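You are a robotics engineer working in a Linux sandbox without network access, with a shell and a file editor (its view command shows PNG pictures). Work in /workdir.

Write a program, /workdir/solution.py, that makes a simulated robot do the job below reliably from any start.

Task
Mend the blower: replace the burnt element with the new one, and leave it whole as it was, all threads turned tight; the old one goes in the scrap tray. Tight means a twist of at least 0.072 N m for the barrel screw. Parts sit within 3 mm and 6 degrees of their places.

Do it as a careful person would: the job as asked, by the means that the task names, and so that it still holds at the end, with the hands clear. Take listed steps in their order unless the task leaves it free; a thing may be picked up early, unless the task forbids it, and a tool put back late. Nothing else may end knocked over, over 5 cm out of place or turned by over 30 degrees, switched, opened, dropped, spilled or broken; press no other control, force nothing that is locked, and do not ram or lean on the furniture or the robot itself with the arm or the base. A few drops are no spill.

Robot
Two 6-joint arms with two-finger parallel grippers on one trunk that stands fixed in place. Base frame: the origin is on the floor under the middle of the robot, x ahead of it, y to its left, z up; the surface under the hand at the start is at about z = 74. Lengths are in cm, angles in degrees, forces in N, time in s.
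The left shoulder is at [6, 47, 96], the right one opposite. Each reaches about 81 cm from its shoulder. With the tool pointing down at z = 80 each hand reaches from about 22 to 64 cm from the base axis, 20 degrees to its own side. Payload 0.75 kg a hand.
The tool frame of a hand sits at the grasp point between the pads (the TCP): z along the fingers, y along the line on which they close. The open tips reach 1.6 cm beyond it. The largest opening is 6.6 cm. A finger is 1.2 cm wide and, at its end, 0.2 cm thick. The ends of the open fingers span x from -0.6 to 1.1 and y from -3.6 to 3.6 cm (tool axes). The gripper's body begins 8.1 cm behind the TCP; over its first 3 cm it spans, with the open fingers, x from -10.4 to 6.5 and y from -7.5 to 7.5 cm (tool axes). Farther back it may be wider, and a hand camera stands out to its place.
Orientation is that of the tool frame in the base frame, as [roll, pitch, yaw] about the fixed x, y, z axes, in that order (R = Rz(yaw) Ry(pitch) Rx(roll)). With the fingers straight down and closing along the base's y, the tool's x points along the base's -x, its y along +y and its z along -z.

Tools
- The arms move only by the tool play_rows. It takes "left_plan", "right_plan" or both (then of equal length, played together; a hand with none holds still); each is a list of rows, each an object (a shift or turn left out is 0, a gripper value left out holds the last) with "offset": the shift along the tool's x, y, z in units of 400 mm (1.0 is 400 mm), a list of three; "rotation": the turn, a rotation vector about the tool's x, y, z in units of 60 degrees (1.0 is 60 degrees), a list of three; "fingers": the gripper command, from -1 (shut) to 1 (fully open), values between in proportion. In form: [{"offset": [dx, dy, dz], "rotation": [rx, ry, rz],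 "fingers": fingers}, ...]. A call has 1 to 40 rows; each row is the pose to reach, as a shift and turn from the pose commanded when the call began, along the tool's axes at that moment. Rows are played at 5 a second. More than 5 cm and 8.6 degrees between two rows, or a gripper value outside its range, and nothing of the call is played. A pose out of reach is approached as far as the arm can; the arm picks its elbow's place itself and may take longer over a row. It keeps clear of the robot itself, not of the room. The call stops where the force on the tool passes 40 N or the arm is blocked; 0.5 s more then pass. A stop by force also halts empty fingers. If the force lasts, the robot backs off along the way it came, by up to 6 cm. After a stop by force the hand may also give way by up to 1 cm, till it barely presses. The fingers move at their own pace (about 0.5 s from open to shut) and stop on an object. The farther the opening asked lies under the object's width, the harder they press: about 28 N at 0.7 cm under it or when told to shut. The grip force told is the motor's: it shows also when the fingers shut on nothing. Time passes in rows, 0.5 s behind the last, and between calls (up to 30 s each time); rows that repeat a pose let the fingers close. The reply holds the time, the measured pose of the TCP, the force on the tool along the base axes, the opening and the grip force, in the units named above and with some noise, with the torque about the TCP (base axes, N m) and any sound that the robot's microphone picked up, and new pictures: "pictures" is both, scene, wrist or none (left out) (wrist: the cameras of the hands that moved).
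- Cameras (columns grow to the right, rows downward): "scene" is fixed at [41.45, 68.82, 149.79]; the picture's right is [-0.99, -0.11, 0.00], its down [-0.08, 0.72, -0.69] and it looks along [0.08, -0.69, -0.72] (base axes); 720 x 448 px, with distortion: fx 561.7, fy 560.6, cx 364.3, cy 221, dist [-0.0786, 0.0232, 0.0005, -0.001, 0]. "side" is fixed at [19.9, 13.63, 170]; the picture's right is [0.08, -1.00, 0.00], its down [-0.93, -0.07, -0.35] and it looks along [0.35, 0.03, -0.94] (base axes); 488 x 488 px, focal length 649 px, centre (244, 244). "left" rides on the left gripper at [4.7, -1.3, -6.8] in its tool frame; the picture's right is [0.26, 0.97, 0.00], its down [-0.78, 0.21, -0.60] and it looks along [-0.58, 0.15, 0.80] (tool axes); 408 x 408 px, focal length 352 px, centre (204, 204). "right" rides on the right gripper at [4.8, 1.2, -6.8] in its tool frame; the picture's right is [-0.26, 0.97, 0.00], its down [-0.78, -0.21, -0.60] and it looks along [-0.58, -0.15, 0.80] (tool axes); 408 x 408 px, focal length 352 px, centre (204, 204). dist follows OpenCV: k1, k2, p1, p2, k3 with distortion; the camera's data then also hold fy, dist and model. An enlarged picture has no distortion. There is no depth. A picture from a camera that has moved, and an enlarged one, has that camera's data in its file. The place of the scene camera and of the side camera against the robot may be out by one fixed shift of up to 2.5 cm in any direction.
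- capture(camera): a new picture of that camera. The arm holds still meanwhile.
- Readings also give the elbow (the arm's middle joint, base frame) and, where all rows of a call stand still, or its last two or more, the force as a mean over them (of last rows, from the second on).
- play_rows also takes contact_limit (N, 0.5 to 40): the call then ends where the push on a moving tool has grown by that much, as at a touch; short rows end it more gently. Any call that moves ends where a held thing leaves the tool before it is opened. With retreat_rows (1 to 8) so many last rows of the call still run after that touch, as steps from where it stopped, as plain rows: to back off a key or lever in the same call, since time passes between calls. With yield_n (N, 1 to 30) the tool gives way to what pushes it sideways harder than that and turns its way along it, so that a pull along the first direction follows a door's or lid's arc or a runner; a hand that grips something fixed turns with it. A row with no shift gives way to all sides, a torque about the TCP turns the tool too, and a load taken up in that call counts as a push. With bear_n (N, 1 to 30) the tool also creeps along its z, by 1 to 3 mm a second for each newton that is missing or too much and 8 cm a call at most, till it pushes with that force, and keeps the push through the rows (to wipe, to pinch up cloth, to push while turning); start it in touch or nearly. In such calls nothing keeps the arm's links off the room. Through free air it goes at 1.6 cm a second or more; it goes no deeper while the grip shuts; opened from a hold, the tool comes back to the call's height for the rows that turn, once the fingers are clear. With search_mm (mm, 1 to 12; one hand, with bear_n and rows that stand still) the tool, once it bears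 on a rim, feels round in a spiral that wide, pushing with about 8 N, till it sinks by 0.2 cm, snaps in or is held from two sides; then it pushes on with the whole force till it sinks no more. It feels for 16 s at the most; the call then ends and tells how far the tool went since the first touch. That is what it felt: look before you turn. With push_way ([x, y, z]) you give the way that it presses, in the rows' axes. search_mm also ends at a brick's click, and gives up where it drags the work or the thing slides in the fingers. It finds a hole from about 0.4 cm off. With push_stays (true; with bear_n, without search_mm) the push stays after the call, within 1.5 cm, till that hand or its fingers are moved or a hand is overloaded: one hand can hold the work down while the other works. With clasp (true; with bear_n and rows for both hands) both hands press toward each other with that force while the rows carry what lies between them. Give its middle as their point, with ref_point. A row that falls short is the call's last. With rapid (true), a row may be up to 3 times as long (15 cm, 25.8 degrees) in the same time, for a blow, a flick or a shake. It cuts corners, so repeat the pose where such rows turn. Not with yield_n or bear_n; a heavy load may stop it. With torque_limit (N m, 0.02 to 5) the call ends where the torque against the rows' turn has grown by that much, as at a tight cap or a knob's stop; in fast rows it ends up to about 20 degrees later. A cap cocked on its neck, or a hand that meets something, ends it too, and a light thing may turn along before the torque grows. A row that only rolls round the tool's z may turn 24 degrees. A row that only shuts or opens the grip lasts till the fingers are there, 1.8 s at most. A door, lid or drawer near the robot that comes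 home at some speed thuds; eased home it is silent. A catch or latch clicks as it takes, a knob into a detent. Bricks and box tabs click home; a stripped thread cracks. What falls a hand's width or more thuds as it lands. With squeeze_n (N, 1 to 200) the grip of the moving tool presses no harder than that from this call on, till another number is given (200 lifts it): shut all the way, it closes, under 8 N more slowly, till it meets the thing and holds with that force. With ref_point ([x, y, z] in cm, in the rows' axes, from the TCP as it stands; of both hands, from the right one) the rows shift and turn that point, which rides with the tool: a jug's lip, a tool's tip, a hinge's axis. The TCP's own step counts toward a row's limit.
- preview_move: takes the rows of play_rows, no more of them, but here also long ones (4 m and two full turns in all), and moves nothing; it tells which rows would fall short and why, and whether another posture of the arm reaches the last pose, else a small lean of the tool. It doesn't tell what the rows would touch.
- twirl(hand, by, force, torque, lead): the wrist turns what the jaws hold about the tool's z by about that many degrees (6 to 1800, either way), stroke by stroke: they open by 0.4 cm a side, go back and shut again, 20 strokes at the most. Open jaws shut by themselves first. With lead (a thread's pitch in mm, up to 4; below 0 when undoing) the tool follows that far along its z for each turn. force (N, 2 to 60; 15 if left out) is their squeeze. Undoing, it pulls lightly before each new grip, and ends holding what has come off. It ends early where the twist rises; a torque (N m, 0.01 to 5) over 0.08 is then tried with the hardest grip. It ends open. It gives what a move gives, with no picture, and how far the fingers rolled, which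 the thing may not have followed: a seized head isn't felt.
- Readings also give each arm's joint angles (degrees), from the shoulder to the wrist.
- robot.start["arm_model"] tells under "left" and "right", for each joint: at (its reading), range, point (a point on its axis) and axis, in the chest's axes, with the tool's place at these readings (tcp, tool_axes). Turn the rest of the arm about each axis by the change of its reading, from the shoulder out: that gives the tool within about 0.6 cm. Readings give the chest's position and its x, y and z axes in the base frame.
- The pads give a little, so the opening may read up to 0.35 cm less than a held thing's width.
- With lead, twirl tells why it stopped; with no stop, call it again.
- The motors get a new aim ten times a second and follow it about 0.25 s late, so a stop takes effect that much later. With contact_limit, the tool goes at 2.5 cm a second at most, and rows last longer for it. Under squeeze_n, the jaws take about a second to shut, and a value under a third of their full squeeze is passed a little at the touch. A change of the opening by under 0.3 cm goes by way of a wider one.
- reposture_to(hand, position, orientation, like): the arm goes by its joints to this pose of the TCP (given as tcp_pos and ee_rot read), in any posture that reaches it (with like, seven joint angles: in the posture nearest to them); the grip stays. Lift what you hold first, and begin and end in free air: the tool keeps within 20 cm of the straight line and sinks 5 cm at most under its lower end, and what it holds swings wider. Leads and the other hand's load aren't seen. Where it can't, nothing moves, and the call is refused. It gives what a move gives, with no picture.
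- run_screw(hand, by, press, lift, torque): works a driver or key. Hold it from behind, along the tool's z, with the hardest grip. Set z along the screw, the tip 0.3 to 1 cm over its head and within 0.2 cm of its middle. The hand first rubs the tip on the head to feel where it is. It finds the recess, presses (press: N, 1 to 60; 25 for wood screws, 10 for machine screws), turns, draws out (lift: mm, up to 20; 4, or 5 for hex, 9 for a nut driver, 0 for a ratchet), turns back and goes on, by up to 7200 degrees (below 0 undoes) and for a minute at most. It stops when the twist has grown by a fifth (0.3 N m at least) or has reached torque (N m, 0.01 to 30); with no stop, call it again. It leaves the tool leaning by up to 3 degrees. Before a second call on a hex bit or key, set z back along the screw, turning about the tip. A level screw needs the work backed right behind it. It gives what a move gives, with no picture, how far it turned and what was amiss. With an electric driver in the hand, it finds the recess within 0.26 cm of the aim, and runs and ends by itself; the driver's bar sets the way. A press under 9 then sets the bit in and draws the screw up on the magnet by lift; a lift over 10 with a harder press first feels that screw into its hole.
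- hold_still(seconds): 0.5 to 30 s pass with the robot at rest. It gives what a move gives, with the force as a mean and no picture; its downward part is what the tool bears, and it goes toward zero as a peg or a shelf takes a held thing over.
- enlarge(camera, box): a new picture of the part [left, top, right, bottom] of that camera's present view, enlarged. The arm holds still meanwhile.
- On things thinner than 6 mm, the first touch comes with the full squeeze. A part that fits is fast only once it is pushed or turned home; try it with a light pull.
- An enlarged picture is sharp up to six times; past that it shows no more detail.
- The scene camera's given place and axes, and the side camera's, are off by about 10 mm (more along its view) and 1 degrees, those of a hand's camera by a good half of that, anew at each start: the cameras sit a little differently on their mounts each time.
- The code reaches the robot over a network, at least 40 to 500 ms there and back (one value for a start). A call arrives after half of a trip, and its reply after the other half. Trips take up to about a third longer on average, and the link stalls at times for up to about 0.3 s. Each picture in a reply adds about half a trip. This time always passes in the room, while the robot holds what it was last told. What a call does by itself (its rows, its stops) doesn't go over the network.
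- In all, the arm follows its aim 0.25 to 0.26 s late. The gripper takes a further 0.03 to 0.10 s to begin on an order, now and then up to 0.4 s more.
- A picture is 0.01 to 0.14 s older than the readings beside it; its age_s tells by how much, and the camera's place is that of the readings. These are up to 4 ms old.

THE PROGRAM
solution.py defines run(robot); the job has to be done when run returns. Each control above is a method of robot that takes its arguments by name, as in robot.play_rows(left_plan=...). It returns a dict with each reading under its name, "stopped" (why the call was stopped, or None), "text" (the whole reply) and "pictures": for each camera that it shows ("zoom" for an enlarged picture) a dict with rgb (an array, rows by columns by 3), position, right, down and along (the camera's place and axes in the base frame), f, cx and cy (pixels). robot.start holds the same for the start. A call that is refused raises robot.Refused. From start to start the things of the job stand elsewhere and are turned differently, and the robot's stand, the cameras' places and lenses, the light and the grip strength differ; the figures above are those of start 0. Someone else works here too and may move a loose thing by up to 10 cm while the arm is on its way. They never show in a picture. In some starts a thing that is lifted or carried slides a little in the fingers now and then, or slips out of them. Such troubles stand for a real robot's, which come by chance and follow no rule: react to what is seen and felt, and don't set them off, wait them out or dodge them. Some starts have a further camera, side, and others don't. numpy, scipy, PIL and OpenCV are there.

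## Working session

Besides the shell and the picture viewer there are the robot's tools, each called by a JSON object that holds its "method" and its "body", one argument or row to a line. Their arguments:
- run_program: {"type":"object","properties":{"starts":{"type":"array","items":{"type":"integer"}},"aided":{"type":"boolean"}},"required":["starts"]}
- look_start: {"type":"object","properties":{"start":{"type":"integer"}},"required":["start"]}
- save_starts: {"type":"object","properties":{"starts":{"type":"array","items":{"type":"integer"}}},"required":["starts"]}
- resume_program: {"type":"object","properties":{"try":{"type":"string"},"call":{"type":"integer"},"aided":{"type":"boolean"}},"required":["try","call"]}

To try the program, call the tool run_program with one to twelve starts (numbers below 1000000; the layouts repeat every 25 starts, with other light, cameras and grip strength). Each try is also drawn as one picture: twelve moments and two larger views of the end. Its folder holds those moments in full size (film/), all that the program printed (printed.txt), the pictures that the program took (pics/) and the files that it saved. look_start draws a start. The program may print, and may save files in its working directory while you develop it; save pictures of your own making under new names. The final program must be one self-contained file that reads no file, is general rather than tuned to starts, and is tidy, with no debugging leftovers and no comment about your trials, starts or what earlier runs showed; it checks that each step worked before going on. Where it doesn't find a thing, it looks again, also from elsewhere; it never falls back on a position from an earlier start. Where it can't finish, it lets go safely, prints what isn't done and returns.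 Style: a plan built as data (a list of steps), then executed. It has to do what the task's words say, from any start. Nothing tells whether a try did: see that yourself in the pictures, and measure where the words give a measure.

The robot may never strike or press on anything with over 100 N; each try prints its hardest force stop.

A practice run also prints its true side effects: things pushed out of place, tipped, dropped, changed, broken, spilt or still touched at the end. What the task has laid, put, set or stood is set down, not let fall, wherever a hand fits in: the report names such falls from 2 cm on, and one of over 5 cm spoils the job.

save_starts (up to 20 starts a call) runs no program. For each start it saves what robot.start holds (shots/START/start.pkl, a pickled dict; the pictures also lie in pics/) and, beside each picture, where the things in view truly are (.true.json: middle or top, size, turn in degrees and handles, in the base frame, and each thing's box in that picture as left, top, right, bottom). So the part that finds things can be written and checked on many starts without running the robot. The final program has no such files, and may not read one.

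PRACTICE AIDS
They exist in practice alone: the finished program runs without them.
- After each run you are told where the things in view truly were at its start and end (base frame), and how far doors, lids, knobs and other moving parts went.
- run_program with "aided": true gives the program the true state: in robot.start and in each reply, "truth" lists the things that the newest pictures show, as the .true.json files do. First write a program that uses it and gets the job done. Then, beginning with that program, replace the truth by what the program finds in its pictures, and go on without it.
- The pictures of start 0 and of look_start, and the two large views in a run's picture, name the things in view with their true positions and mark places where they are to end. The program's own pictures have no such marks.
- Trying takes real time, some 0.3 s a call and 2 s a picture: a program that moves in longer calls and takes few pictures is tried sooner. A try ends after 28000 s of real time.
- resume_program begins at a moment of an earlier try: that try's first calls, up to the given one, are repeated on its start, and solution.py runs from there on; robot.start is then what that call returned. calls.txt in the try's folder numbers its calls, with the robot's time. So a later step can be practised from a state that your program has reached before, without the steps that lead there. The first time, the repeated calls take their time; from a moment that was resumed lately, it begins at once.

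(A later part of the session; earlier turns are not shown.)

```bash
cd /workdir && cat dev/src/c_shapes.py dev/src/d_models.py dev/src/e_vision.py
```

```text
# ---------------------------------------------------------------- shapes

# What sets a surface off from its surroundings: a mix of red, green and blue that is higher on it.
ANY, PALE, DARK, WARM, COOL, GREEN, NOT_GREEN, NONE = range(8)
TONES = np.array([[0.58, 0.58, 0.58], [0.58, 0.58, 0.58], [-0.58, -0.58, -0.58], [1, 0, -1], [-1, 0, 1],
                  [-1, 1, 0], [1, -1, 0]], np.float32)


def circle(corners=48):
    angles = np.linspace(0, 2 * np.pi, corners, endpoint=False)
    return np.c_[np.cos(angles), np.sin(angles)]


def oblong(length, width, corner=0.01):
    """The outline of a rectangle with rounded corners."""
    angles = np.radians([[quarter + part for part in (0, 30, 60, 90)] for quarter in (0, 90, 180, 270)])
    centres = vec([1, 1], [-1, 1], [-1, -1], [1, -1]) * (vec(length, width) / 2 - corner)
    return (centres[:, None] + corner * np.dstack([np.cos(angles), np.sin(angles)])).reshape(-1, 2)


def skin(rings, tone, marks=(), solid=True):
    """The faces and edges of a surface through a stack of rings, listed from its foot to its top.

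    The tone is that of its outline. Marks name the rings that also show where they are not on the
    outline, each with the tone of what follows it. A solid surface hides what lies behind it.
    """
    rings, marks = np.asarray(rings, float), dict(marks)
    count, corners = rings.shape[:2]
    beside = np.roll(rings, -1, axis=1)
    quads = np.stack([rings[:-1], beside[:-1], beside[1:], rings[1:]], axis=2).reshape(-1, 4, 3)
    face = np.arange(len(quads)).reshape(count - 1, corners)
    below, above = np.vstack([face[:1], face]), np.vstack([face, face[-1:]])
    onward = np.gradient((rings + beside) / 2, axis=0)
    return {"quads": quads, "solid": np.full(len(quads), solid), "dark": np.full(len(quads), tone == DARK),
            "ends": np.vstack([np.stack([rings, beside], 2).reshape(-1, 2, 3), quads[:, [0, 3]]]),
            "faces": np.vstack([np.c_[below.ravel(), above.ravel()],
                                np.c_[np.roll(face, 1, axis=1).ravel(), face.ravel()]]),
            "onward": np.vstack([onward.reshape(-1, 3), np.zeros((len(quads), 3))]),
            "mark": np.r_[np.repeat([marks.get(k, NONE) for k in range(count)], corners),
                          np.full(len(quads), NONE)],
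            "tone": np.full(count * corners + len(quads), tone)}


def loft(outline, profile, tone, at=(0, 0), solid=True):
    """A surface made of one outline at several sizes: the profile lists (scale, z) or (scale, z, mark)."""
    rings = [np.c_[outline * level[0] + at, np.full(len(outline), level[1])] for level in profile]
    return skin(rings, tone, {k: level[2] for k, level in enumerate(profile) if len(level) > 2}, solid)


def lathe(profile, tone, at=(0, 0), solid=True):
    return loft(circle(48 if max(level[0] for level in profile) > 0.6 else 16), profile, tone, at, solid)


def spot(radius, at, z):
    """A dark hole in a level face."""
    return lathe([(radius, z, DARK), (0, z)], NONE, at, solid=False)


def placed(part, R, at):
    return {**part, "quads": part["quads"] @ R.T + at, "ends": part["ends"] @ R.T + at, "onward": part["onward"] @ R.T}


class Model:
    """The surfaces of one rigid thing."""

    def __init__(self, *skins):
        first = np.cumsum([0] + [len(part["quads"]) for part in skins])
        self.faces = np.vstack([part["faces"] + shift for part, shift in zip(skins, first)])
        self.quads, self.solid, self.dark, self.ends, self.onward, self.mark, self.tone = (
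            np.concatenate([part[key] for part in skins])
            for key in ("quads", "solid", "dark", "ends", "onward", "mark", "tone"))
        self.normals = unit(np.cross(self.quads[:, 2] - self.quads[:, 0], self.quads[:, 3] - self.quads[:, 1]))
        self.top = self.quads[..., 2].max()
        self.middle = Z * self.top / 2

    def cloud(self):
        """Points all over the surface; closer together near the origin."""
        quads = self.quads[self.solid]
        points = []
        for a, b, c, d in quads:
            spacing = np.clip(0.1 * min(map(norm, (a, b, c, d))), 0.3, 1)
            u = np.linspace(0, 1, int(max(norm(b - a), norm(c - d)) / spacing) + 2)[:, None, None]
            v = np.linspace(0, 1, int(max(norm(d - a), norm(c - b)) / spacing) + 2)[:, None]
            points.append(((a + u * (b - a)) * (1 - v) + (d + u * (c - d)) * v).reshape(-1, 3))
        points = np.vstack(points)
        return points[np.unique(np.round(points / 0.3), axis=0, return_index=True)[1]]

    def facing(self, eye):
        return np.sum(self.normals * (eye - self.quads[:, 0]), axis=1) > 0

    def edges(self, eye):
        """The edges that show from this point: their ends, the way out across them and their tone."""
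        front = self.facing(eye)[self.faces]
        outline = front[:, 0] != front[:, 1]
        tone = np.where(outline, self.tone, np.where(front[:, 0], self.mark, NONE))
        outward = np.where(outline[:, None], self.normals[self.faces].sum(axis=1), -self.onward)
        shown = (tone != NONE) & (np.linalg.norm(self.ends[:, 1] - self.ends[:, 0], axis=1) > 1e-3)
        return self.ends[shown], outward[shown], tone[shown]


def hidden(points, quads, margin=0.12):
    """Which points, seen from the origin, lie behind one of these faces (which face the origin)."""
    if not len(quads) or not len(points):
        return np.zeros(len(points), bool)
    rays = unit(points).astype(np.float32)
    sides = np.cross(quads, np.roll(quads, -1, axis=1)).astype(np.float32)
    inside = np.ones((len(rays), len(quads)), bool)
    for k in range(4):
        inside &= rays @ sides[:, k].T <= 0
    ray, face = np.nonzero(inside)
    normals = np.cross(quads[face, 2] - quads[face, 0], quads[face, 3] - quads[face, 1])
    slope = np.minimum(np.sum(normals * rays[ray], axis=1), -1e-9)
    depth = np.sum(normals * quads[face, 0], axis=1) / slope
    behind = (depth > 0) & (depth < np.linalg.norm(points[ray], axis=1) - margin)
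    return np.bincount(ray[behind], minlength=len(points)) > 0


# ---------------------------------------------------------------- the kit

# The kit's own frame has x along the blower's handle. Each part of the stack has its origin at
# the middle of its foot, the blower at the middle of the plate on which the stack stands.
PLATE_HEIGHT = 9.5
SCREW_HOLES = vec(0, 3.1, 0), vec(0, -3.1, 0)
BAR_TOP = vec(-11.55, 17.05, 0.6)
MAT_CORNERS = vec(-18.5, -42), vec(15.5, 42)
TRAY_FLOOR = 0.4
TABLE_HEIGHT = 74.9
BEYOND_MAT = np.array([(21 + 0.6 * z, y, z) for y in range(-44, 45, 2) for z in range(0, 22, 2)], float)


def board_model():
    parts = [loft(oblong(33.9, 83.8), [(1, 0, GREEN), (0, 0)], NONE, (-1.5, 0), solid=False),
             loft(oblong(1.77, 6.8, 0.4), [(0, 0), (1, 0), (1, 0.6), (0, 0.6)], WARM, BAR_TOP[:2])]
    parts += [spot(0.225, BAR_TOP[:2] + (0, y), 0.6) for y in (-2.2, 2.2)]
    for x in (6.53, -1.5):
        parts.append(loft(oblong(3.2, 3.2, 0.4), [(0, 0), (1, 0), (1, 0.97), (0, 0.97)], WARM, (x, -16.05)))
        parts += [spot(0.18, (x + hole, -16.05), 0.97) for hole in (-0.6, 0.6)]
    return Model(*parts)


def blower_model():
    handle = loft(oblong(4.07, 3.39, 1.07), [(1, 4.2), (1, 12.88), (0.87, 13.64), (0.62, 13.97), (0, 13.97)], WARM)
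    parts = [loft(oblong(12.95, 13.95, 0.34), [(0, -9.5), (1, -9.5), (1, -8.48), (0, -8.48)], NOT_GREEN),
             lathe([(4.5, -8.48), (4.5, -6.85), (3.84, -6.85)], NONE),
             lathe([(3.84, -6.85, WARM), (4.1, -5.52), (4.1, -1.19, COOL)], WARM),
             lathe([(4.1, -1.19), (4.1, 0), (0, 0)], ANY),
             placed(handle, turn([0, 90, 0]), vec(0, 0, -4.15)),
             loft(oblong(1.98, 1.05, 0.15), [(0, -1.94), (1, -1.94), (1, -1.54), (0, -1.54)], NOT_GREEN, (6.33, 0))]
    for side in (-1, 1):
        parts += [spot(0.255, (0, 3.1 * side), 0), spot(0.17, (0.6 * side, 0), 0)]
        parts += [lathe([(0, 0), (0.245, 0), (0.245, 0.18), (0.12, 0.33), (0, 0.33)], DARK, (1.4 * side, y))
                  for y in (-2.6, 2.6)]
    return Model(*parts)


def pins():
    return [lathe([(0, -0.9), (0.07, -0.87), (0.11, -0.78), (0.11, 0)], WARM, (x, 0)) for x in (-0.6, 0.6)]


def element_model(tone, coil_tone, step_tone):
    return Model(lathe([(0, 0), (1.1, 0), (1.155, 0.06), (1.155, 0.83, step_tone), (1.08, 0.84)], tone),
                 lathe([(1.08, 0.83), (1.08, 4.59)], coil_tone),
                 lathe([(1.08, 4.58), (1.145, 4.59), (1.145, 5.04), (0.99, 5.2), (0, 5.2)], tone), *pins())


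def sleeve_model():
    """The sleeve with the diffuser that sits on it."""
    return Model(lathe([(0, 0), (1.38, 0), (1.38, 5.77, COOL)], WARM),
                 lathe([(1.4, 5.77), (1.4, 6.64), (1.27, 6.8), (0, 6.8)], ANY), spot(0.14, (0, 0), 6.8))


def barrel_model():
    half = np.vstack([[1.96 * heading(angle)[:2] for angle in range(-56, 57, 8)],
                      [(1.09, 3.16), (0.61, 3.635), (-0.61, 3.635), (-1.09, 3.16)]])
    flange = np.vstack([half, -half])
    return Model(lathe([(1.65, 0.35), (1.65, 7.3)], NONE), lathe([(1.44, 7.5), (1.44, 0)], NONE),
                 lathe([(1.65, 7.3), (1.65, 7.42), (1.57, 7.5), (1.44, 7.5, DARK)], ANY),
                 loft(flange, [(1, 0), (1, 0.38)], NONE), loft(flange, [(1, 0.38, PALE), (0.45, 0.38)], NONE),
                 *[lathe([(0.45, 0.39), (0.45, 0.8), (0, 0.8)], NONE, hole[:2]) for hole in SCREW_HOLES])


def guard_model():
    return Model(lathe([(3.75, 0), (4.1, 0), (4.1, 1.17), (2.2, 2.7), (2.155, 5.63), (1.985, 5.8), (1.69, 5.8),
                        (1.73, 2.65), (3.75, 1), (3.75, 0)], DARK))


def nozzle_model():
    return Model(lathe([(0, 0), (1.4, 0), (1.4, 0.58), (1.647, 0.58), (1.647, 1.97), (0.74, 3.4), (0.75, 4.39),
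                        (0.637, 4.4, DARK), (0, 4.4)], ANY))


def driver_model():
    """It stands on its tip. The shaft mirrors what is round it, so its outline is not used."""
    outline = np.sign(circle(32)) * np.abs(circle(32)) ** 0.77 * (0.953, 1)
    fins = [loft(circle(4) * size, [(0, 0), (0.3, 0.03), (0.82, 0.22), (1, 0.45), (1, 1.56)], DARK)
            for size in ((0.3, 0.065), (0.065, 0.3))]
    return Model(*fins, lathe([(0, 1.56), (0.295, 1.56), (0.295, 10.29)], NONE),
                 loft(outline, [(0, 10.29), (0.94, 10.29), (1.19, 10.5), (1.295, 10.8), (1.29, 11.3), (1.195, 12.1),
                                (1.235, 12.69, COOL)], WARM),
                 loft(outline, [(1.235, 12.69), (1.38, 13.5), (1.56, 14.7), (1.585, 16.2), (1.6, 18.77, WARM)], ANY),
                 loft(outline, [(1.6, 18.77), (1.595, 19.7), (1.275, 20.1), (0.95, 20.32), (0.7, 20.4), (0, 20.4)], WARM))


def tray_model():
    outer, inner = oblong(12, 9, 0.72), oblong(11.5, 8.5, 0.5)
    rings = [np.c_[outline, np.full(len(outline), z)] for outline, z in (
        (0 * outer, 0), (0.94 * outer, 0), (outer, 2.8), (inner, 2.8), (0.94 * inner, TRAY_FLOOR), (0 * inner, TRAY_FLOOR))]
    return Model(skin(rings[:4], NOT_GREEN), skin(rings[3:], NONE))


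def hand_model(gap):
    """The two fingers, the gripper's body and the camera, in the tool's frame."""
    knuckle = vec([2.6, 0.6, -8.1], [2.6, 4.4, -8.1], [-3.75, 4.4, -8.1], [-3.75, 0.6, -8.1])
    middle = vec([1.397, 0.394, -2], [1.397, 1.78, -2], [-1.589, 1.78, -2], [-1.589, 0.354, -2])
    tip = vec([0.686, 0, 1.6], [0.686, 0.163, 1.6], [-0.309, 0.163, 1.6], [-0.309, 0, 1.6])
    parts = [loft(oblong(16.9, 15), [(0, -14), (1, -14), (1, -8.1), (0, -8.1)], NONE, (-1.95, 0)),
             loft(oblong(5, 8), [(0, -12), (1, -12), (1, -5), (0, -5)], NONE, (5.8, 0)),
             lathe([(0, -23), (4, -23), (4, -14)], NONE)]
    for side in (1, -1):
        rings = ((np.array([knuckle, middle, tip, [tip.mean(axis=0)] * 4]) + Y * gap / 2) * (1, side, 1))[:, ::side]
        parts += [skin(rings[:2], NONE), skin(rings[1:], DARK)]
    return Model(*parts)


MODELS = {"board": board_model(), "blower": blower_model(), "burnt element": element_model(DARK, DARK, NONE),
          "new element": element_model(PALE, NONE, PALE), "sleeve": sleeve_model(), "barrel": barrel_model(),
          "guard": guard_model(), "nozzle": nozzle_model(), "driver": driver_model(), "tray": tray_model()}
PINS = Model(*pins())
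# An element, as long as it is not known where its pins are.
SKETCHES = {name: Model(lathe([(0, 0), (1.12, 0), (1.12, 5.1), (1, 5.2), (0, 5.2)], tone))
            for name, tone in (("new element", PALE), ("burnt element", NOT_GREEN))}


# ---------------------------------------------------------------- pictures

# The faces that may hide something. A dark edge does not show before a hand, either.
Screen = collections.namedtuple("Screen", "things hands")
NO_SCREEN = Screen(np.zeros((0, 4, 3)), np.zeros((0, 4, 3)))


class View:
    """One picture, and the fitting of a model's edges to it. Poses are in the camera's frame."""

    def __init__(self, picture):
        self.rgb = picture["rgb"].astype(np.float32)
        self.f = picture["f"]
        self.centre = vec(picture["cx"], picture["cy"]) - 0.5
        self.size = vec(*self.rgb.shape[1::-1])
        self.random = np.random.default_rng(0)
        self.slope_maps = {}

    def project(self, points):
        return self.centre + self.f * points[..., :2] / np.maximum(points[..., 2:], 0.5)

    def ray(self, pixels):
        flat = (np.asarray(pixels, float) - self.centre) / self.f
        return unit(np.concatenate([flat, np.ones(flat.shape[:-1] + (1,))], axis=-1))

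    def within(self, pixels, border=0):
        return np.all((pixels > border) & (pixels < self.size - 1 - border), axis=-1)

    def colours(self, pixels):
        flat = pixels.reshape(len(pixels), -1, 2).astype(np.float32)
        found = cv2.remap(self.rgb, flat, None, cv2.INTER_LINEAR, borderMode=cv2.BORDER_REPLICATE)
        return found.reshape(pixels.shape[:-1] + (3,))

    def trace(self, model, p, R, screen, border=3, most=500):
        """Points along the model's visible edges: in its own frame, with their normals and tones."""
        eye = -R.T @ p
        ends, outward, tone = model.edges(eye)
        seen = ends @ R.T + p
        span = np.linalg.norm(seen[:, 1] - seen[:, 0], axis=1)
        pieces = np.ceil(span / 0.5).astype(int)
        edge = np.repeat(np.arange(len(ends)), pieces)
        rank = np.arange(len(edge)) - np.repeat(np.cumsum(pieces) - pieces, pieces)
        shares = (rank[:, None] + [0, 1]) / pieces[edge, None]
        parts = ends[edge, :1] + shares[..., None] * (ends[edge, 1:] - ends[edge, :1])
        seen = parts @ R.T + p
        pixels = self.project(seen)
        way = pixels[:, 1] - pixels[:, 0]
        length = np.linalg.norm(way, axis=1) * (seen[..., 2].min(axis=1) > 1.5)
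        length *= self.within(pixels[:, 0], -20) | self.within(pixels[:, 1], -20)
        run = np.r_[0, np.cumsum(length)]
        stations = np.arange(1, run[-1], max(2.5, run[-1] / most))
        part = np.searchsorted(run, stations) - 1
        share = ((stations - run[part]) / length[part])[:, None]
        local = parts[part, 0] * (1 - share) + parts[part, 1] * share
        points = local @ R.T + p
        normals = unit(way[part, ::-1] * [1, -1])
        out = self.project(points + 0.01 * unit(outward[edge[part]]) @ R.T) - self.project(points)
        normals *= np.where(np.sum(normals * out, axis=1) < 0, -1, 1)[:, None]
        front = model.solid & model.facing(eye)
        own = model.quads[front] @ R.T + p
        keep = self.within(self.project(points), border) & ~hidden(points, own)
        aside = np.c_[normals, np.zeros(len(points))] * points[:, 2:] * 3.5 / self.f
        for side in (-1, 1):
            keep[keep] = ~hidden((points + side * aside)[keep], np.concatenate(screen), 0.25)
        tones = tone[edge[part]]
        dim = keep & np.isin(tones, (ANY, DARK, NOT_GREEN))
        keep[dim] = ~hidden(50 * (points + aside / 2)[dim], np.concatenate([screen.hands, own[model.dark[front]]]))
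        return local[keep], normals[keep], tones[keep]

    def shifts(self, points, pivot):
        """How the points' pixels move with a shift of the model and a turn about the pivot."""
        x, y, z = points.T
        lens = self.f / z[:, None, None] * np.stack([np.c_[z / z, 0 * z, -x / z], np.c_[0 * z, z / z, -y / z]], 1)
        return np.concatenate([lens, np.radians(np.cross((points - pivot)[:, None], lens))], axis=2)

    def slopes(self, blur):
        if blur not in self.slope_maps:
            soft = cv2.GaussianBlur(self.rgb, (0, 0), blur) @ TONES.T
            self.slope_maps[blur] = np.stack(np.gradient(soft, axis=(1, 0)), axis=-1) * blur / 7
        return self.slope_maps[blur]

    def agreement(self, pixels, normals, tones, blur):
        """How well each of many placings of the same edge points lies on edges of the picture."""
        column, row = np.moveaxis(np.clip(pixels + 0.5, 0, self.size - 1).astype(int), -1, 0)
        slope = self.slopes(blur)[row, column, tones]
        across = -np.sum(slope * normals, axis=-1)
        askew = np.abs(slope[..., 0] * normals[..., 1] - slope[..., 1] * normals[..., 0])
        strength = np.maximum(np.where(tones == ANY, 0.7 * np.abs(across), across) - 0.6 * askew, 0)
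        return np.mean(strength / (1 + strength) * self.within(pixels), axis=-1)

    def search(self, model, p, R, spread, screen):
        """The shift and turn, among those that the spread allows, at which the model agrees best."""
        local, normals, tones = self.trace(model, p, R, screen, border=-20, most=220)
        if len(local) < 15:
            return np.zeros(6)
        points = local @ R.T + p
        root = np.linalg.cholesky(spread)
        J = self.shifts(points, p) @ root
        _, reach, modes = np.linalg.svd(J.reshape(-1, 6) / np.sqrt(len(points)), full_matrices=False)
        if reach[0] < 1:
            return np.zeros(6)
        J = (J @ modes.T).reshape(-1, 6).astype(np.float32)
        pixels = self.project(points).astype(np.float32)
        count = int(np.clip(60 * np.prod(np.maximum(reach / 2.5, 1)), 400, 6000))
        trials = 1.3 * self.random.standard_normal((count, 6))
        for blur in (3, 3, 2, 2, 1, 1) if reach[0] > 4 else (2, 1, 1):
            placed = pixels + (trials.astype(np.float32) @ J.T).reshape(len(trials), -1, 2)
            score = self.agreement(placed, normals, tones, blur) - 0.002 * np.sum(trials ** 2, axis=1)
            best = trials[np.argsort(-score)[:30]]
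            steps = np.minimum(0.9 * blur / np.maximum(reach, 1e-6), 0.5)
            trials = np.vstack([best, np.repeat(best, 20, axis=0) + steps * self.random.standard_normal((600, 6))])
        return root @ modes.T @ best[0]

    def scan(self, model, places, R):
        """How well the model agrees with the picture at each of these places, turned as given."""
        seen = self.within(self.project(places), 8) & (places[:, 2] > 3)
        scores = np.zeros(len(places))
        if not seen.any():
            return scores
        cells = (self.project(places) // 110) @ (1, 100)
        for cell in np.unique(cells[seen]):
            group = seen & (cells == cell)
            local, normals, tones = self.trace(model, places[group].mean(axis=0), R, NO_SCREEN, -500, 110)
            if len(local) >= 15:
                pixels = self.project((places[group, None] + local @ R.T).astype(np.float32))
                scores[group] = self.agreement(pixels, normals, tones, 3)
        return scores

    def nearest_edges(self, pixels, normals, tones, reach):
        """How far along its normal each point's edge lies, and how strong it is."""
        steps = np.arange(-reach - 2, reach + 2.01, 0.5)
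        line = pixels[:, None] + steps[:, None] * normals[:, None]
        tangents = normals[:, None, ::-1] * [1, -1]
        profile = sum(self.colours(line + k * tangents) for k in (-1, 0, 1)) / 3
        kernel = vec(1, 2.6, 3, 1.9, 0, -1.9, -3, -2.6, -1) / 19.7
        fall = np.lib.stride_tricks.sliding_window_view(profile, 9, axis=1) @ kernel
        steps = steps[4:-4]
        strength = np.where((tones == ANY)[:, None], np.linalg.norm(fall, axis=2),
                            np.einsum("nkc,nc->nk", fall, TONES[tones]))
        strength = np.where((tones == PALE)[:, None], np.maximum(strength, -0.5 * strength), strength)
        before, peak, after = strength[:, :-2], strength[:, 1:-1], strength[:, 2:]
        merit = np.sqrt(np.clip(peak, 0, 40)) * np.exp(-(steps[1:-1] / reach) ** 2)
        merit *= (peak >= before) & (peak > after)
        best = np.arange(len(pixels)), merit.argmax(axis=1)
        bend = np.minimum(before[best] - 2 * peak[best] + after[best], -1e-6)
        return steps[1:-1][best[1]] + 0.25 * (before[best] - after[best]) / bend, peak[best] * (merit[best] > 0)

    def fit(self, model, p, R, spread, screen):
        """Fits a model that is expected at this pose, give or take the spread (a covariance).

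        Returns its shift and turn, their covariance, the share of its edges found, and their number.
        """
        change, prior = self.search(model, p, R, spread, screen), np.linalg.inv(spread)
        for reach, retrace in ((5, True), (4, False), (3, True), (2.5, False), (2, False)):
            at, axes = p + change[:3], turn(change[3:]) @ R
            if retrace:
                local, normals, tones = self.trace(model, at, axes, screen)
                if len(local) < 15:
                    return np.zeros(6), spread, 0.0, len(local)
            points = local @ axes.T + at
            noise = np.hypot(0.45, 0.012 * self.f / points[:, 2])
            miss, strength = self.nearest_edges(self.project(points), normals, tones, reach + np.median(noise))
            J = np.einsum("ni,nij->nj", normals, self.shifts(points, at))
            miss, start = np.where(strength > 0, miss, 99), change
            for _ in range(4):
                left = (miss - J @ (change - start)) / noise
                trust = np.clip((strength - 1.5) / 6, 0, 1) / (1 + (left / (0.6 * reach)) ** 2) ** 2
                weight = trust / noise ** 2 * min(0.35, 60 / len(points))
                information = prior + (J.T * weight) @ J
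                change = np.linalg.solve(information, (J.T * weight) @ (miss + J @ start))
        found = (np.abs(left) < 2) & (strength > 3)
        return change, np.linalg.inv(information), float(found.mean()), len(points)
```

```bash
cd /workdir && cat dev/src/f_world.py dev/src/g_room.py
```

```text
# ---------------------------------------------------------------- what is known

def play_about(pivot, effect):
    """Restates shifts and turns about a pivot (the columns) as shifts and turns about the origin."""
    return np.vstack([effect[:3] + np.radians(np.cross(pivot, effect[3:].T)).T, effect[3:]])


class Thing:
    """A rigid thing. Its pose is held in the frame of its parent: a thing, an arm, or the base (None)."""

    def __init__(self, name, model, slot):
        self.name, self.model, self.slot = name, model, slot
        self.parent = self.p = self.R = None


class World:
    """One Kalman filter over the errors of both arms and the poses of all things."""

    ARM_SPREAD = np.r_[1, 2, 2.5, 2, 2.5, 2, 0, [0.008] * 4, 0, 0.35, 0.35, 0.8, [0.45] * 3, [0.08] * 3, [0.15] * 3]

    def __init__(self, link):
        self.link = link
        self.left, self.right = self.arms = Arm(link, "left"), Arm(link, "right")
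        self.slots = {arm: slice(k * ARM_ERRORS, (k + 1) * ARM_ERRORS) for k, arm in enumerate(self.arms)}
        self.things = {name: Thing(name, model, slice(2 * ARM_ERRORS + 6 * k, 2 * ARM_ERRORS + 6 * k + 6))
                       for k, (name, model) in enumerate(MODELS.items())}
        self.spread = np.diag(np.r_[self.ARM_SPREAD, self.ARM_SPREAD, np.zeros(6 * len(MODELS))] ** 2)
        self.joints = {arm: arm.q for arm in self.arms}
        self.mounts = {}
        for arm in self.arms:
            p, R = arm.pose()
            at, axes = self.camera_as_read(link.robot.start["pictures"][arm.side])
            self.mounts[arm] = R.T @ (at - p), R.T @ axes

    def __getitem__(self, name):
        return self.things[name]

    @staticmethod
    def camera_as_read(picture):
        return vec(*picture["position"]), orthonormal(np.c_[picture["right"], picture["down"], picture["along"]])

    def put(self, thing, parent, p, R, spread, pivot=ORIGIN):
        """Starts afresh on a thing: its pose in its parent's frame, and how unsure that is."""
        thing.parent, thing.p, thing.R = parent, np.array(p, float), R
        self.spread[thing.slot, :] = self.spread[:, thing.slot] = 0
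        self.loosen(thing, spread, pivot)

    def loosen(self, thing, spread, pivot=ORIGIN, axes=UPRIGHT):
        """Allows that a thing has shifted, and turned about a point of its own (in its parent's axes)."""
        effect = play_about(thing.R @ pivot, np.kron(np.eye(2), axes) * spread)
        self.spread[thing.slot, thing.slot] += effect @ effect.T

    def doubt_arms(self):
        """Allows that the hands are not quite where they were thought to be."""
        for slot in self.slots.values():
            local = np.arange(slot.start, slot.stop)[LOCAL]
            self.spread[local, local] += (3 * self.ARM_SPREAD[LOCAL]) ** 2

    def relative(self, item, base):
        """The present pose of a thing or a hand in the frame of another."""
        self.catch_up()
        (p, R), (at, axes) = self.pose(item), self.pose(base)
        return axes.T @ (p - at), axes.T @ R

    def place_of(self, item, point=ORIGIN):
        p, R = self.relative(item, None)
        return p + R @ point

    def catch_up(self, arm=None, q=None):
        """Takes in the arms' readings. What was learnt of one posture fades as an arm leaves it."""
        for each in self.arms:
            joints = q if each is arm else each.q
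            kept = np.exp(-norm((joints - self.joints[each]) * [1, 1, 1, 0.5, 0.5, 0.03]) / 40)
            local = np.arange(self.slots[each].start, self.slots[each].stop)[LOCAL]
            each.errors[LOCAL] *= kept
            self.spread[local, :] *= kept
            self.spread[:, local] *= kept
            self.spread[local, local] += (1 - kept ** 2) * self.ARM_SPREAD[LOCAL] ** 2
            self.joints[each] = joints

    def pose(self, item, change=None):
        """The pose of a thing or a hand in the base frame, if the state were changed so."""
        change = np.zeros(len(self.spread)) if change is None else change
        if item is None:
            return np.zeros(3), np.eye(3)
        if isinstance(item, Arm):
            return item.pose_at(self.joints[item], item.errors + change[self.slots[item]])
        at, axes = self.pose(item.parent, change)
        own = change[item.slot]
        return at + axes @ (item.p + own[:3]), axes @ turn(own[3:]) @ item.R

    def camera(self, arm, change=None):
        change = np.zeros(len(self.spread)) if change is None else change
        p, R = self.pose(arm, change)
        error = (arm.errors + change[self.slots[arm]])[MOUNT]
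        at, axes = self.mounts[arm]
        return p + R @ (at + axes @ error[:3]), R @ axes @ turn(error[3:])

    def seen_from(self, arm, item, change=None):
        (p, R), (eye, axes) = self.pose(item, change), self.camera(arm, change)
        return axes.T @ (p - eye), axes.T @ R

    def sensitivity(self, arm, item, change):
        """How a thing's pose before a camera changes with the state."""
        p, R = self.seen_from(arm, item, change)
        owners, A = {arm}, np.zeros((6, len(change)))
        link = item
        while link is not None:
            owners.add(link)
            link = getattr(link, "parent", None)
        for owner in owners:
            slot = self.slots[owner] if isinstance(owner, Arm) else owner.slot
            for k in range(slot.start, slot.stop):
                probe = change.copy()
                probe[k] += 1e-3
                at, axes = self.seen_from(arm, item, probe)
                skew = axes @ R.T
                A[:, k] = np.r_[at - p, np.degrees([skew[2, 1], skew[0, 2], skew[1, 0]])] / 1e-3
        return p, R, A

    def screen(self, arm, view, but):
        """The faces of all else that may hide something from this camera."""
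        def faces(item, model):
            p, R = self.seen_from(arm, item)
            quads = model.quads[model.solid & model.facing(-R.T @ p)] @ R.T + p
            pixels = view.project(quads)
            return quads[np.all((pixels.max(axis=1) > -25) & (pixels.min(axis=1) < view.size + 25), axis=1)
                         & (quads[..., 2].max(axis=1) > 0.5)
                         | (quads[..., 2].min(axis=1) < 0.5) & (quads[..., 2].max(axis=1) > 0.5)]

        things = [faces(thing, thing.model) for thing in self.things.values() if thing.p is not None and thing is not but]
        hands = [faces(hand, hand_model(hand.gap)) for hand in self.arms if hand is not but]
        return Screen(np.concatenate([NO_SCREEN.things, *things]), np.concatenate(hands))

    def accept(self, arm, picture):
        """Makes a hand camera's picture the present one."""
        at, axes = self.camera_as_read(picture)
        R = axes @ self.mounts[arm][1].T
        self.catch_up(arm, arm.chain.polish(at - R @ self.mounts[arm][0], R, arm.q, damping=1e-3))
        return View(picture)

    def snap(self, arm, around=None, width=None):
        """A new picture; with a point and a width in cm, an enlarged one of that part."""
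        if around is None:
            return self.accept(arm, self.link.call("capture", camera=arm.side)["pictures"][arm.side])
        self.catch_up()
        whole = View(self.link.robot.start["pictures"][arm.side])
        eye, axes = self.camera(arm)
        point = axes.T @ (around - eye)
        half = np.clip(whole.f * width / 2 / max(point[2], 1), 35, whole.size.min() / 2)
        middle = np.clip(whole.project(point), half, whole.size - half)
        box = np.r_[middle - half, middle + half].round().astype(int).tolist()
        return self.accept(arm, self.link.call("enlarge", camera=arm.side, box=box)["pictures"]["zoom"])

    def observe(self, arm, view, item, needed=0.4):
        """Fits a thing, or a hand's fingers, in a picture; learns from it if enough of it is found.

        Returns the share of its edges that were found, or None if it is not in view.
        """
        model = hand_model(item.gap) if isinstance(item, Arm) else item.model
        change = np.zeros(len(self.spread))
        p, R, A = self.sensitivity(arm, item, change)
        jitter = np.diag(vec(0.008, 0.008, 0.02, 0.03, 0.03, 0.03) ** 2)
        spread = A @ self.spread @ A.T + jitter
        step, narrowed, found, count = view.fit(model, p, R, spread, self.screen(arm, view, item))
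        if count < 15:
            return None
        if found < needed or step @ np.linalg.solve(spread, step) > 45:
            return min(found, 0.99 * needed)
        seen, seen_axes = p + step[:3], turn(step[3:]) @ R
        for attempt in range(2 if norm(step) > 1 else 1):
            if attempt:
                p, R, A = self.sensitivity(arm, item, change)
            spread = A @ self.spread @ A.T + jitter
            gain = np.linalg.solve(spread, A @ self.spread).T
            change = gain @ (np.r_[seen - p, rotvec(seen_axes @ R.T)] + A @ change)
            if not attempt:
                learnt = np.linalg.inv(narrowed) - np.linalg.inv(spread)
        self.spread -= gain @ (spread - np.linalg.inv(np.linalg.inv(spread) + learnt)) @ gain.T
        self.spread = (self.spread + self.spread.T) / 2
        for each in self.arms:
            each.errors += change[self.slots[each]]
        for thing in self.things.values():
            if thing.p is not None:
                thing.p, thing.R = thing.p + change[thing.slot][:3], turn(change[thing.slot][3:]) @ thing.R
        return found

    def find(self, arm, view, thing, rests, centre, radius, depth=0.15):
        """Searches a picture for a thing that rests on the mat, around a place in its parent's frame.

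        The rests list the ways it may rest: the height of its middle, and its axes.
        """
        base, base_axes = self.seen_from(arm, thing.parent)
        steps = np.arange(-radius, radius, 0.014 * norm(base + base_axes @ centre))
        grid = np.array([(x, y, 0) for x in steps for y in steps if np.hypot(x, y) < radius]) + centre * (1, 1, 0)
        model, screen = thing.model, self.screen(arm, view, thing)
        scores = np.array([view.scan(model, base + (grid + height * Z - R @ model.middle) @ base_axes.T, base_axes @ R)
                           for height, R in rests])
        spread = vec(0.5 + depth / 2, 0.5 + depth / 2, depth, 1 + 2 * depth, 1 + 2 * depth, 6)
        best = 0.6, None, None
        for _ in range(6):
            way, place = np.unravel_index(scores.argmax(), scores.shape)
            height, R = rests[way]
            p = grid[place] + height * Z - R @ model.middle
            effect = np.kron(np.eye(2), base_axes) @ play_about(R @ model.middle, np.diag(spread))
            step, _, found, count = view.fit(model, base + base_axes @ p, base_axes @ R, effect @ effect.T, screen)
            whole = len(view.trace(model, base + base_axes @ p, base_axes @ R, NO_SCREEN, -500)[0])
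            if count > 0.6 * whole and found > best[0]:
                best = found, p + base_axes.T @ step[:3] * (1, 1, 0), turn(base_axes.T @ step[3:] * Z) @ R
            alike = [norm(rotvec(R.T @ other)) < 50 for _, other in rests]
            scores[np.ix_(alike, np.linalg.norm(grid - grid[place], axis=1) < 2.5)] = 0
        if best[1] is not None:
            self.put(thing, thing.parent, best[1], best[2], spread, model.middle)
        return best[1] is not None

    def pin_scores(self, arm, view, thing, flips):
        """How well an element's pins show for each way of turning it about its middle."""
        p, R = self.seen_from(arm, thing)
        model, screen, scores = thing.model, self.screen(arm, view, thing), []
        for flip in flips:
            at, axes = p + R @ (model.middle - flip @ model.middle), R @ flip
            body = model.quads[model.facing(-axes.T @ at) & (model.quads[..., 2].min(axis=1) >= 0)] @ axes.T + at
            _, _, found, count = view.fit(PINS, at, axes, np.diag(vec(0.04, 0.04, 0.04, 1, 1, 1) ** 2),
                                          Screen(np.concatenate([screen.things, body]), screen.hands))
            scores.append(found * count / (count + 30))
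        return np.array(scores)


# ---------------------------------------------------------------- keeping clear

class Room:
    """The free space round one hand and what it holds, as it is now."""

    def __init__(self, world, arm, gap=None, but=()):
        world.catch_up()
        self.arm = arm
        self.own, others = [hand_model(arm.gap if gap is None else gap).cloud], [np.full((1, 3), 999.0)]
        for thing in world.things.values():
            if thing.p is None or thing in but:
                continue
            p, R = (thing.p, thing.R) if thing.parent is arm else world.pose(thing)
            (self.own if thing.parent is arm else others).append(thing.model.cloud @ R.T + p)
        for hand in world.arms:
            if hand is not arm and hand not in but:
                p, R = world.pose(hand)
                others.append(hand_model(hand.gap).cloud @ R.T + p)
        self.floor = TABLE_HEIGHT
        if world["board"].p is not None:
            p, R = world.pose(world["board"])
            self.floor = p[2]
            others.append(BEYOND_MAT @ R.T + p)
        self.own, self.others = np.vstack(self.own), cKDTree(np.vstack(others))

    def clearance(self, p, R, most=3.0):
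        """The least distance to another thing, with the tool at this pose."""
        return min(self.others.query(self.own @ R.T + p, distance_upper_bound=most)[0].min(), most)

    def height(self, p, R):
        return (self.own @ R[2]).min() + p[2] - self.floor

    def is_free(self, stops, margin):
        """Whether the way through these joint angles is free; its ends may be as tight as they are."""
        ends = [self.arm.pose_at(q) for q in (stops[0], stops[-1])]
        room = [min(self.clearance(*end), self.height(*end)) for end in ends]
        for a, b in zip(stops, stops[1:]):
            count = int(np.abs((b - a) * (1, 1, 1, 0.4, 0.5, 0.25)).max() / 2) + 2
            for share in np.linspace(0, 1, count):
                p, R = self.arm.pose_at(a + (b - a) * share)
                needed = min([margin] + [0.85 * free + 0.15 * norm(p - end[0]) for free, end in zip(room, ends)])
                if min(self.clearance(p, R, margin), self.height(p, R)) < needed:
                    return False
        return True

    def aloft(self, q, lift, back):
        """Joint angles for the same axes, higher up and nearer to the shoulder."""
        p, R = self.arm.pose_at(q)
        inward = unit((self.arm.chain.shoulder - p) * (1, 1, 0))
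        for extra in range(0, 30, 2):
            raised = self.arm.joints_for(p + lift * Z + (back + extra) * inward, R, q)
            if raised is not None:
                return raised
        return q

    def route(self, goal):
        """Joint angles through which the hand gets to the goal without touching anything."""
        start = self.arm.q
        for margin in (2.5, 1.2):
            for rise, fall, back in ((0, 0, 0), (5, 0, 0), (0, 5, 0), (5, 5, 0), (12, 0, 0), (0, 12, 0), (12, 12, 0),
                                     (3, 3, 10), (22, 5, 0), (5, 22, 0), (12, 12, 12), (22, 22, 0), (22, 22, 12)):
                stops = [start] + [self.aloft(q, lift, back) for q, lift in ((start, rise), (goal, fall)) if lift]
                if self.is_free(stops + [goal], margin):
                    return stops[1:] + [goal]
        raise Trouble(f"there is no free way for the {self.arm.side} hand")
```

```bash
cd /workdir && cat dev/src/h_look.py
```

```text
# ---------------------------------------------------------------- looking

def standing(name, yaws=(0,), foot=0.0):
    return [(foot + MODELS[name].middle[2], turn(Z * yaw)) for yaw in yaws]


def lying(height, yaws, rise=0.0):
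    return [(height, frame(heading(yaw) + rise * Z, Z)) for yaw in yaws]


# The ways in which each thing may rest on the mat.
RESTS = {"driver": lying(1.35, range(0, 360, 9), rise=0.044), "tray": standing("tray", range(0, 180, 10)),
         "blower": standing("blower", range(0, 360, 9), PLATE_HEIGHT),
         "new element": lying(1.15, range(0, 180, 15)), "burnt element": lying(1.15, range(0, 180, 15)),
         "barrel": standing("barrel", range(0, 180, 15)), "sleeve": standing("sleeve"),
         "guard": standing("guard"), "nozzle": standing("nozzle")}
# The stack from the inside out, with the height of each part's foot over the plate.
SEATS = {"burnt element": 0, "new element": 0, "sleeve": 0, "barrel": 0, "guard": 0, "nozzle": 6.9}
SHIFTED = vec(0.4, 0.4, 0.02, 0.1, 0.1, 4)
WELL_SEEN = 0.55


class Eyes:
    """Moves the hands through free air and finds things with their cameras."""

    def __init__(self, robot):
        self.link = Link(robot)
        self.world = World(self.link)
        self.left, self.right = self.world.arms
        self.board, self.blower = self.world["board"], self.world["blower"]
        self.last_seen = {"blower": (0, 0), "tray": (4, -26), "driver": (-9, -24), "new element": (4, -14)}

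    def travel(self, arm, p, R, about=ORIGIN):
        """Takes a point of the tool to p, round whatever is in the way."""
        R = arm.leaned(p, R, about)
        for stop in Room(self.world, arm).route(arm.reach(p - R @ about, R)):
            arm.sweep(stop)

    def stand_by(self, arm):
        spot = arm.chain.shoulder + vec(24, -0.4 * arm.chain.shoulder[1], 10)
        if norm(arm.pose()[0] - spot) > 6:
            self.travel(arm, spot, downward(bearing(arm.chain.shoulder - spot)))

    def face(self, arm, target, distance, side=0, tilt=0):
        """Aims a hand's camera at a point: from the shoulder's side, or from so many degrees round it."""
        at, axes = self.world.mounts[arm]
        sight = at + distance * axes @ unit(vec(0, -0.2, 1))
        room = Room(self.world, arm)
        for detour in (0, 30, -30, 60, -60, 100, -100):
            R = downward(bearing(arm.chain.shoulder - target) + side + detour) @ turn(Y * tilt)
            R = arm.leaned(target, R, sight)
            p = target - R @ sight
            if arm.joints_for(p, R) is not None and min(room.clearance(p, R), room.height(p, R)) > 1.5:
                return self.travel(arm, p, R)
        raise Trouble(f"the {arm.side} camera cannot be aimed at {np.round(target)}")

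    def nearer_arm(self, target):
        """The free hand that is nearer to a point; the other one is taken out of its way."""
        free = [arm for arm in self.world.arms if self.held_by(arm) is None] or self.world.arms
        chosen = min(free, key=lambda arm: norm(arm.chain.shoulder - target))
        self.stand_by(self.other(chosen))
        return chosen

    def other(self, arm):
        return self.right if arm is self.left else self.left

    def held_by(self, arm):
        return next((thing for thing in self.world.things.values() if thing.parent is arm), None)

    def see(self, arm, *items, around=None, width=None):
        """Takes a picture and learns from it; returns how much of the last item was found."""
        self.view = self.world.snap(arm, around, width)
        return [self.world.observe(arm, self.view, item) or 0 for item in items if self.is_known(item)][-1]

    @staticmethod
    def is_known(item):
        return isinstance(item, Arm) or item.p is not None

    def learn_mount(self, arm):
        """The fingers, at several openings, tell how the camera sits on the hand."""
        for side in (0, 50, -50):
            self.face(arm, vec(44, 0.3 * arm.chain.shoulder[1], TABLE_HEIGHT), 44, side)
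            found = []
            for opening in (3.2, 1.4, arm.OPENING):
                arm.set_fingers(opening)
                found.append(self.see(arm, arm))
            if min(found) > WELL_SEEN:
                return
        raise Trouble(f"the {arm.side} camera does not show its fingers clearly")

    def find_kit(self):
        world, arm = self.world, self.left
        for x, y, side in ((45, 16, 0), (45, 16, -50), (45, 34, 0), (45, -2, 0), (30, 16, 0), (58, 16, 0)):
            target = vec(x, y, TABLE_HEIGHT + 4)
            self.face(arm, target, 44, side)
            view = world.snap(arm)
            if world.find(arm, view, self.blower, [(TABLE_HEIGHT + height, R) for height, R in RESTS["blower"]],
                          target, 20, depth=1.2):
                world.put(self.board, None, self.blower.p - PLATE_HEIGHT * Z, self.blower.R, (2, 2, 0.7, 0.1, 0.1, 3))
                world.put(self.blower, self.board, PLATE_HEIGHT * Z, UPRIGHT, (0.4, 0.4, 0.02, 0.03, 0.03, 3))
                for name, height in SEATS.items():
                    if name != "new element":
                        world.put(world[name], self.blower, height * Z, UPRIGHT, (0.04, 0.04, 0.03, 0.3, 0.3, 1))
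                if all((world.observe(arm, view, thing) or 0) > 0.5 for thing in (self.blower, self.board)):
                    return
                for thing in world.things.values():
                    thing.parent = thing.p = None
        raise Trouble("the blower is not to be seen")

    def seek(self, thing):
        """Searches the mat for a thing, from one lookout after another, first where it was last."""
        world, near = self.world, self.last_seen[thing.name]
        lookouts = [(*near[:2], 0), (*near[:2], 70), (0, 12, 0), (3, -18, -60), (-8, -22, 0), (0, 30, 0),
                    (6, 8, 80), (-8, 4, -70), (6, -32, 0)]
        thing.parent, thing.model = self.board, SKETCHES.get(thing.name, thing.model)
        for x, y, side in lookouts:
            centre = vec(x, y, 1)
            target = world.place_of(self.board, centre)
            arm = self.nearer_arm(target)
            try:
                self.face(arm, target, 38, side, 15)
            except Trouble:
                continue
            self.see(arm, self.blower, self.board)
            if world.find(arm, self.view, thing, RESTS[thing.name], centre, 17):
                if abs(thing.R[2, 2]) < 0.5:
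                    world.loosen(thing, (0, 0, 0, 0, 0, 10), axes=thing.R)
                world.observe(arm, self.view, thing)
                return
        raise Trouble(f"the {thing.name} is not to be seen")

    def forget(self, thing):
        """Gives up what was believed of a thing, so that it is sought afresh."""
        p, R = self.world.relative(thing, self.board)
        self.last_seen[thing.name] = p + R @ thing.model.middle
        thing.parent, thing.p = self.board, None

    def lose(self, thing, why):
        self.forget(thing)
        raise Trouble(f"the {thing.name} {why}")

    def check_blower(self):
        """Looks at the blower from afar, and seeks it if it is not where it was."""
        self.stand_by(self.right)
        self.face(self.left, self.world.place_of(self.blower), 34, 0, 15)
        self.world.loosen(self.blower, SHIFTED)
        if self.see(self.left, self.board, self.blower) < WELL_SEEN:
            self.seek(self.blower)

    def check_on(self, arm, thing, spread=SHIFTED, width=None):
        """Looks at a thing that was left alone for a while, and learns where it is now."""
        self.world.loosen(thing, spread, thing.model.middle)
        around = None if width is None else self.world.place_of(thing, thing.model.middle)
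        if self.see(arm, self.blower, self.board, thing, around=around, width=width) < WELL_SEEN:
            self.lose(thing, "is not where it was")

    def find_pins(self, thing):
        """Learns from close by at which end of a lying element its pins are, and how they are rolled."""
        world, middle, thing.model = self.world, thing.model.middle, SKETCHES[thing.name]
        flips = [turn(X * end) @ turn(Z * roll) for end in (0, 180) for roll in range(0, 180, 12)]
        arm, scores = self.nearer_arm(world.place_of(thing, middle)), 0
        for side in (0, 60, -60, 120):
            self.face(arm, world.place_of(thing, middle), 19, side, 10)
            self.check_on(arm, thing)
            self.see(arm, thing, around=world.place_of(thing, middle), width=10)
            scores = scores + world.pin_scores(arm, self.view, thing, flips)
            worse, better = sorted(np.reshape(scores, (2, -1)).max(axis=1))
            if better > 2 * worse + 0.7:
                flip, thing.model = flips[scores.argmax()], MODELS[thing.name]
                world.put(thing, self.board, thing.p + thing.R @ (middle - flip @ middle), thing.R @ flip,
                          (0.1, 0.1, 0.05, 1, 1, 1), middle)
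                world.loosen(thing, (0, 0, 0, 0, 0, 6), axes=thing.R)
                world.observe(arm, self.view, thing)
                return
        self.lose(thing, "does not show its pins")

    def survey(self):
        """Finds the kit, and learns from several views of it where the arms truly are."""
        world = self.world
        for arm in (self.right, self.left):
            self.learn_mount(arm)
            if arm is self.right:
                self.stand_by(arm)
        self.find_kit()
        for arm, views in ((self.left, ((0, -8, 34, 60, 0), (0, 10, 34, -80, 25), (0, 0, 30, 110, 15), (-4, 4, 28, 0, 20))),
                           (self.right, ((0, -12, 40, 0, 0), (-6, -22, 30, 70, 20), (-2, -18, 30, -70, 5)))):
            for x, y, distance, side, tilt in views:
                self.face(arm, world.place_of(self.board, vec(x, y, 4)), distance, side, tilt)
                self.see(arm, self.blower, self.board, world["guard"], world["nozzle"])
            self.stand_by(arm)
        for name in ("tray", "driver", "new element"):
            if world[name].p is None:
                self.seek(world[name])
```

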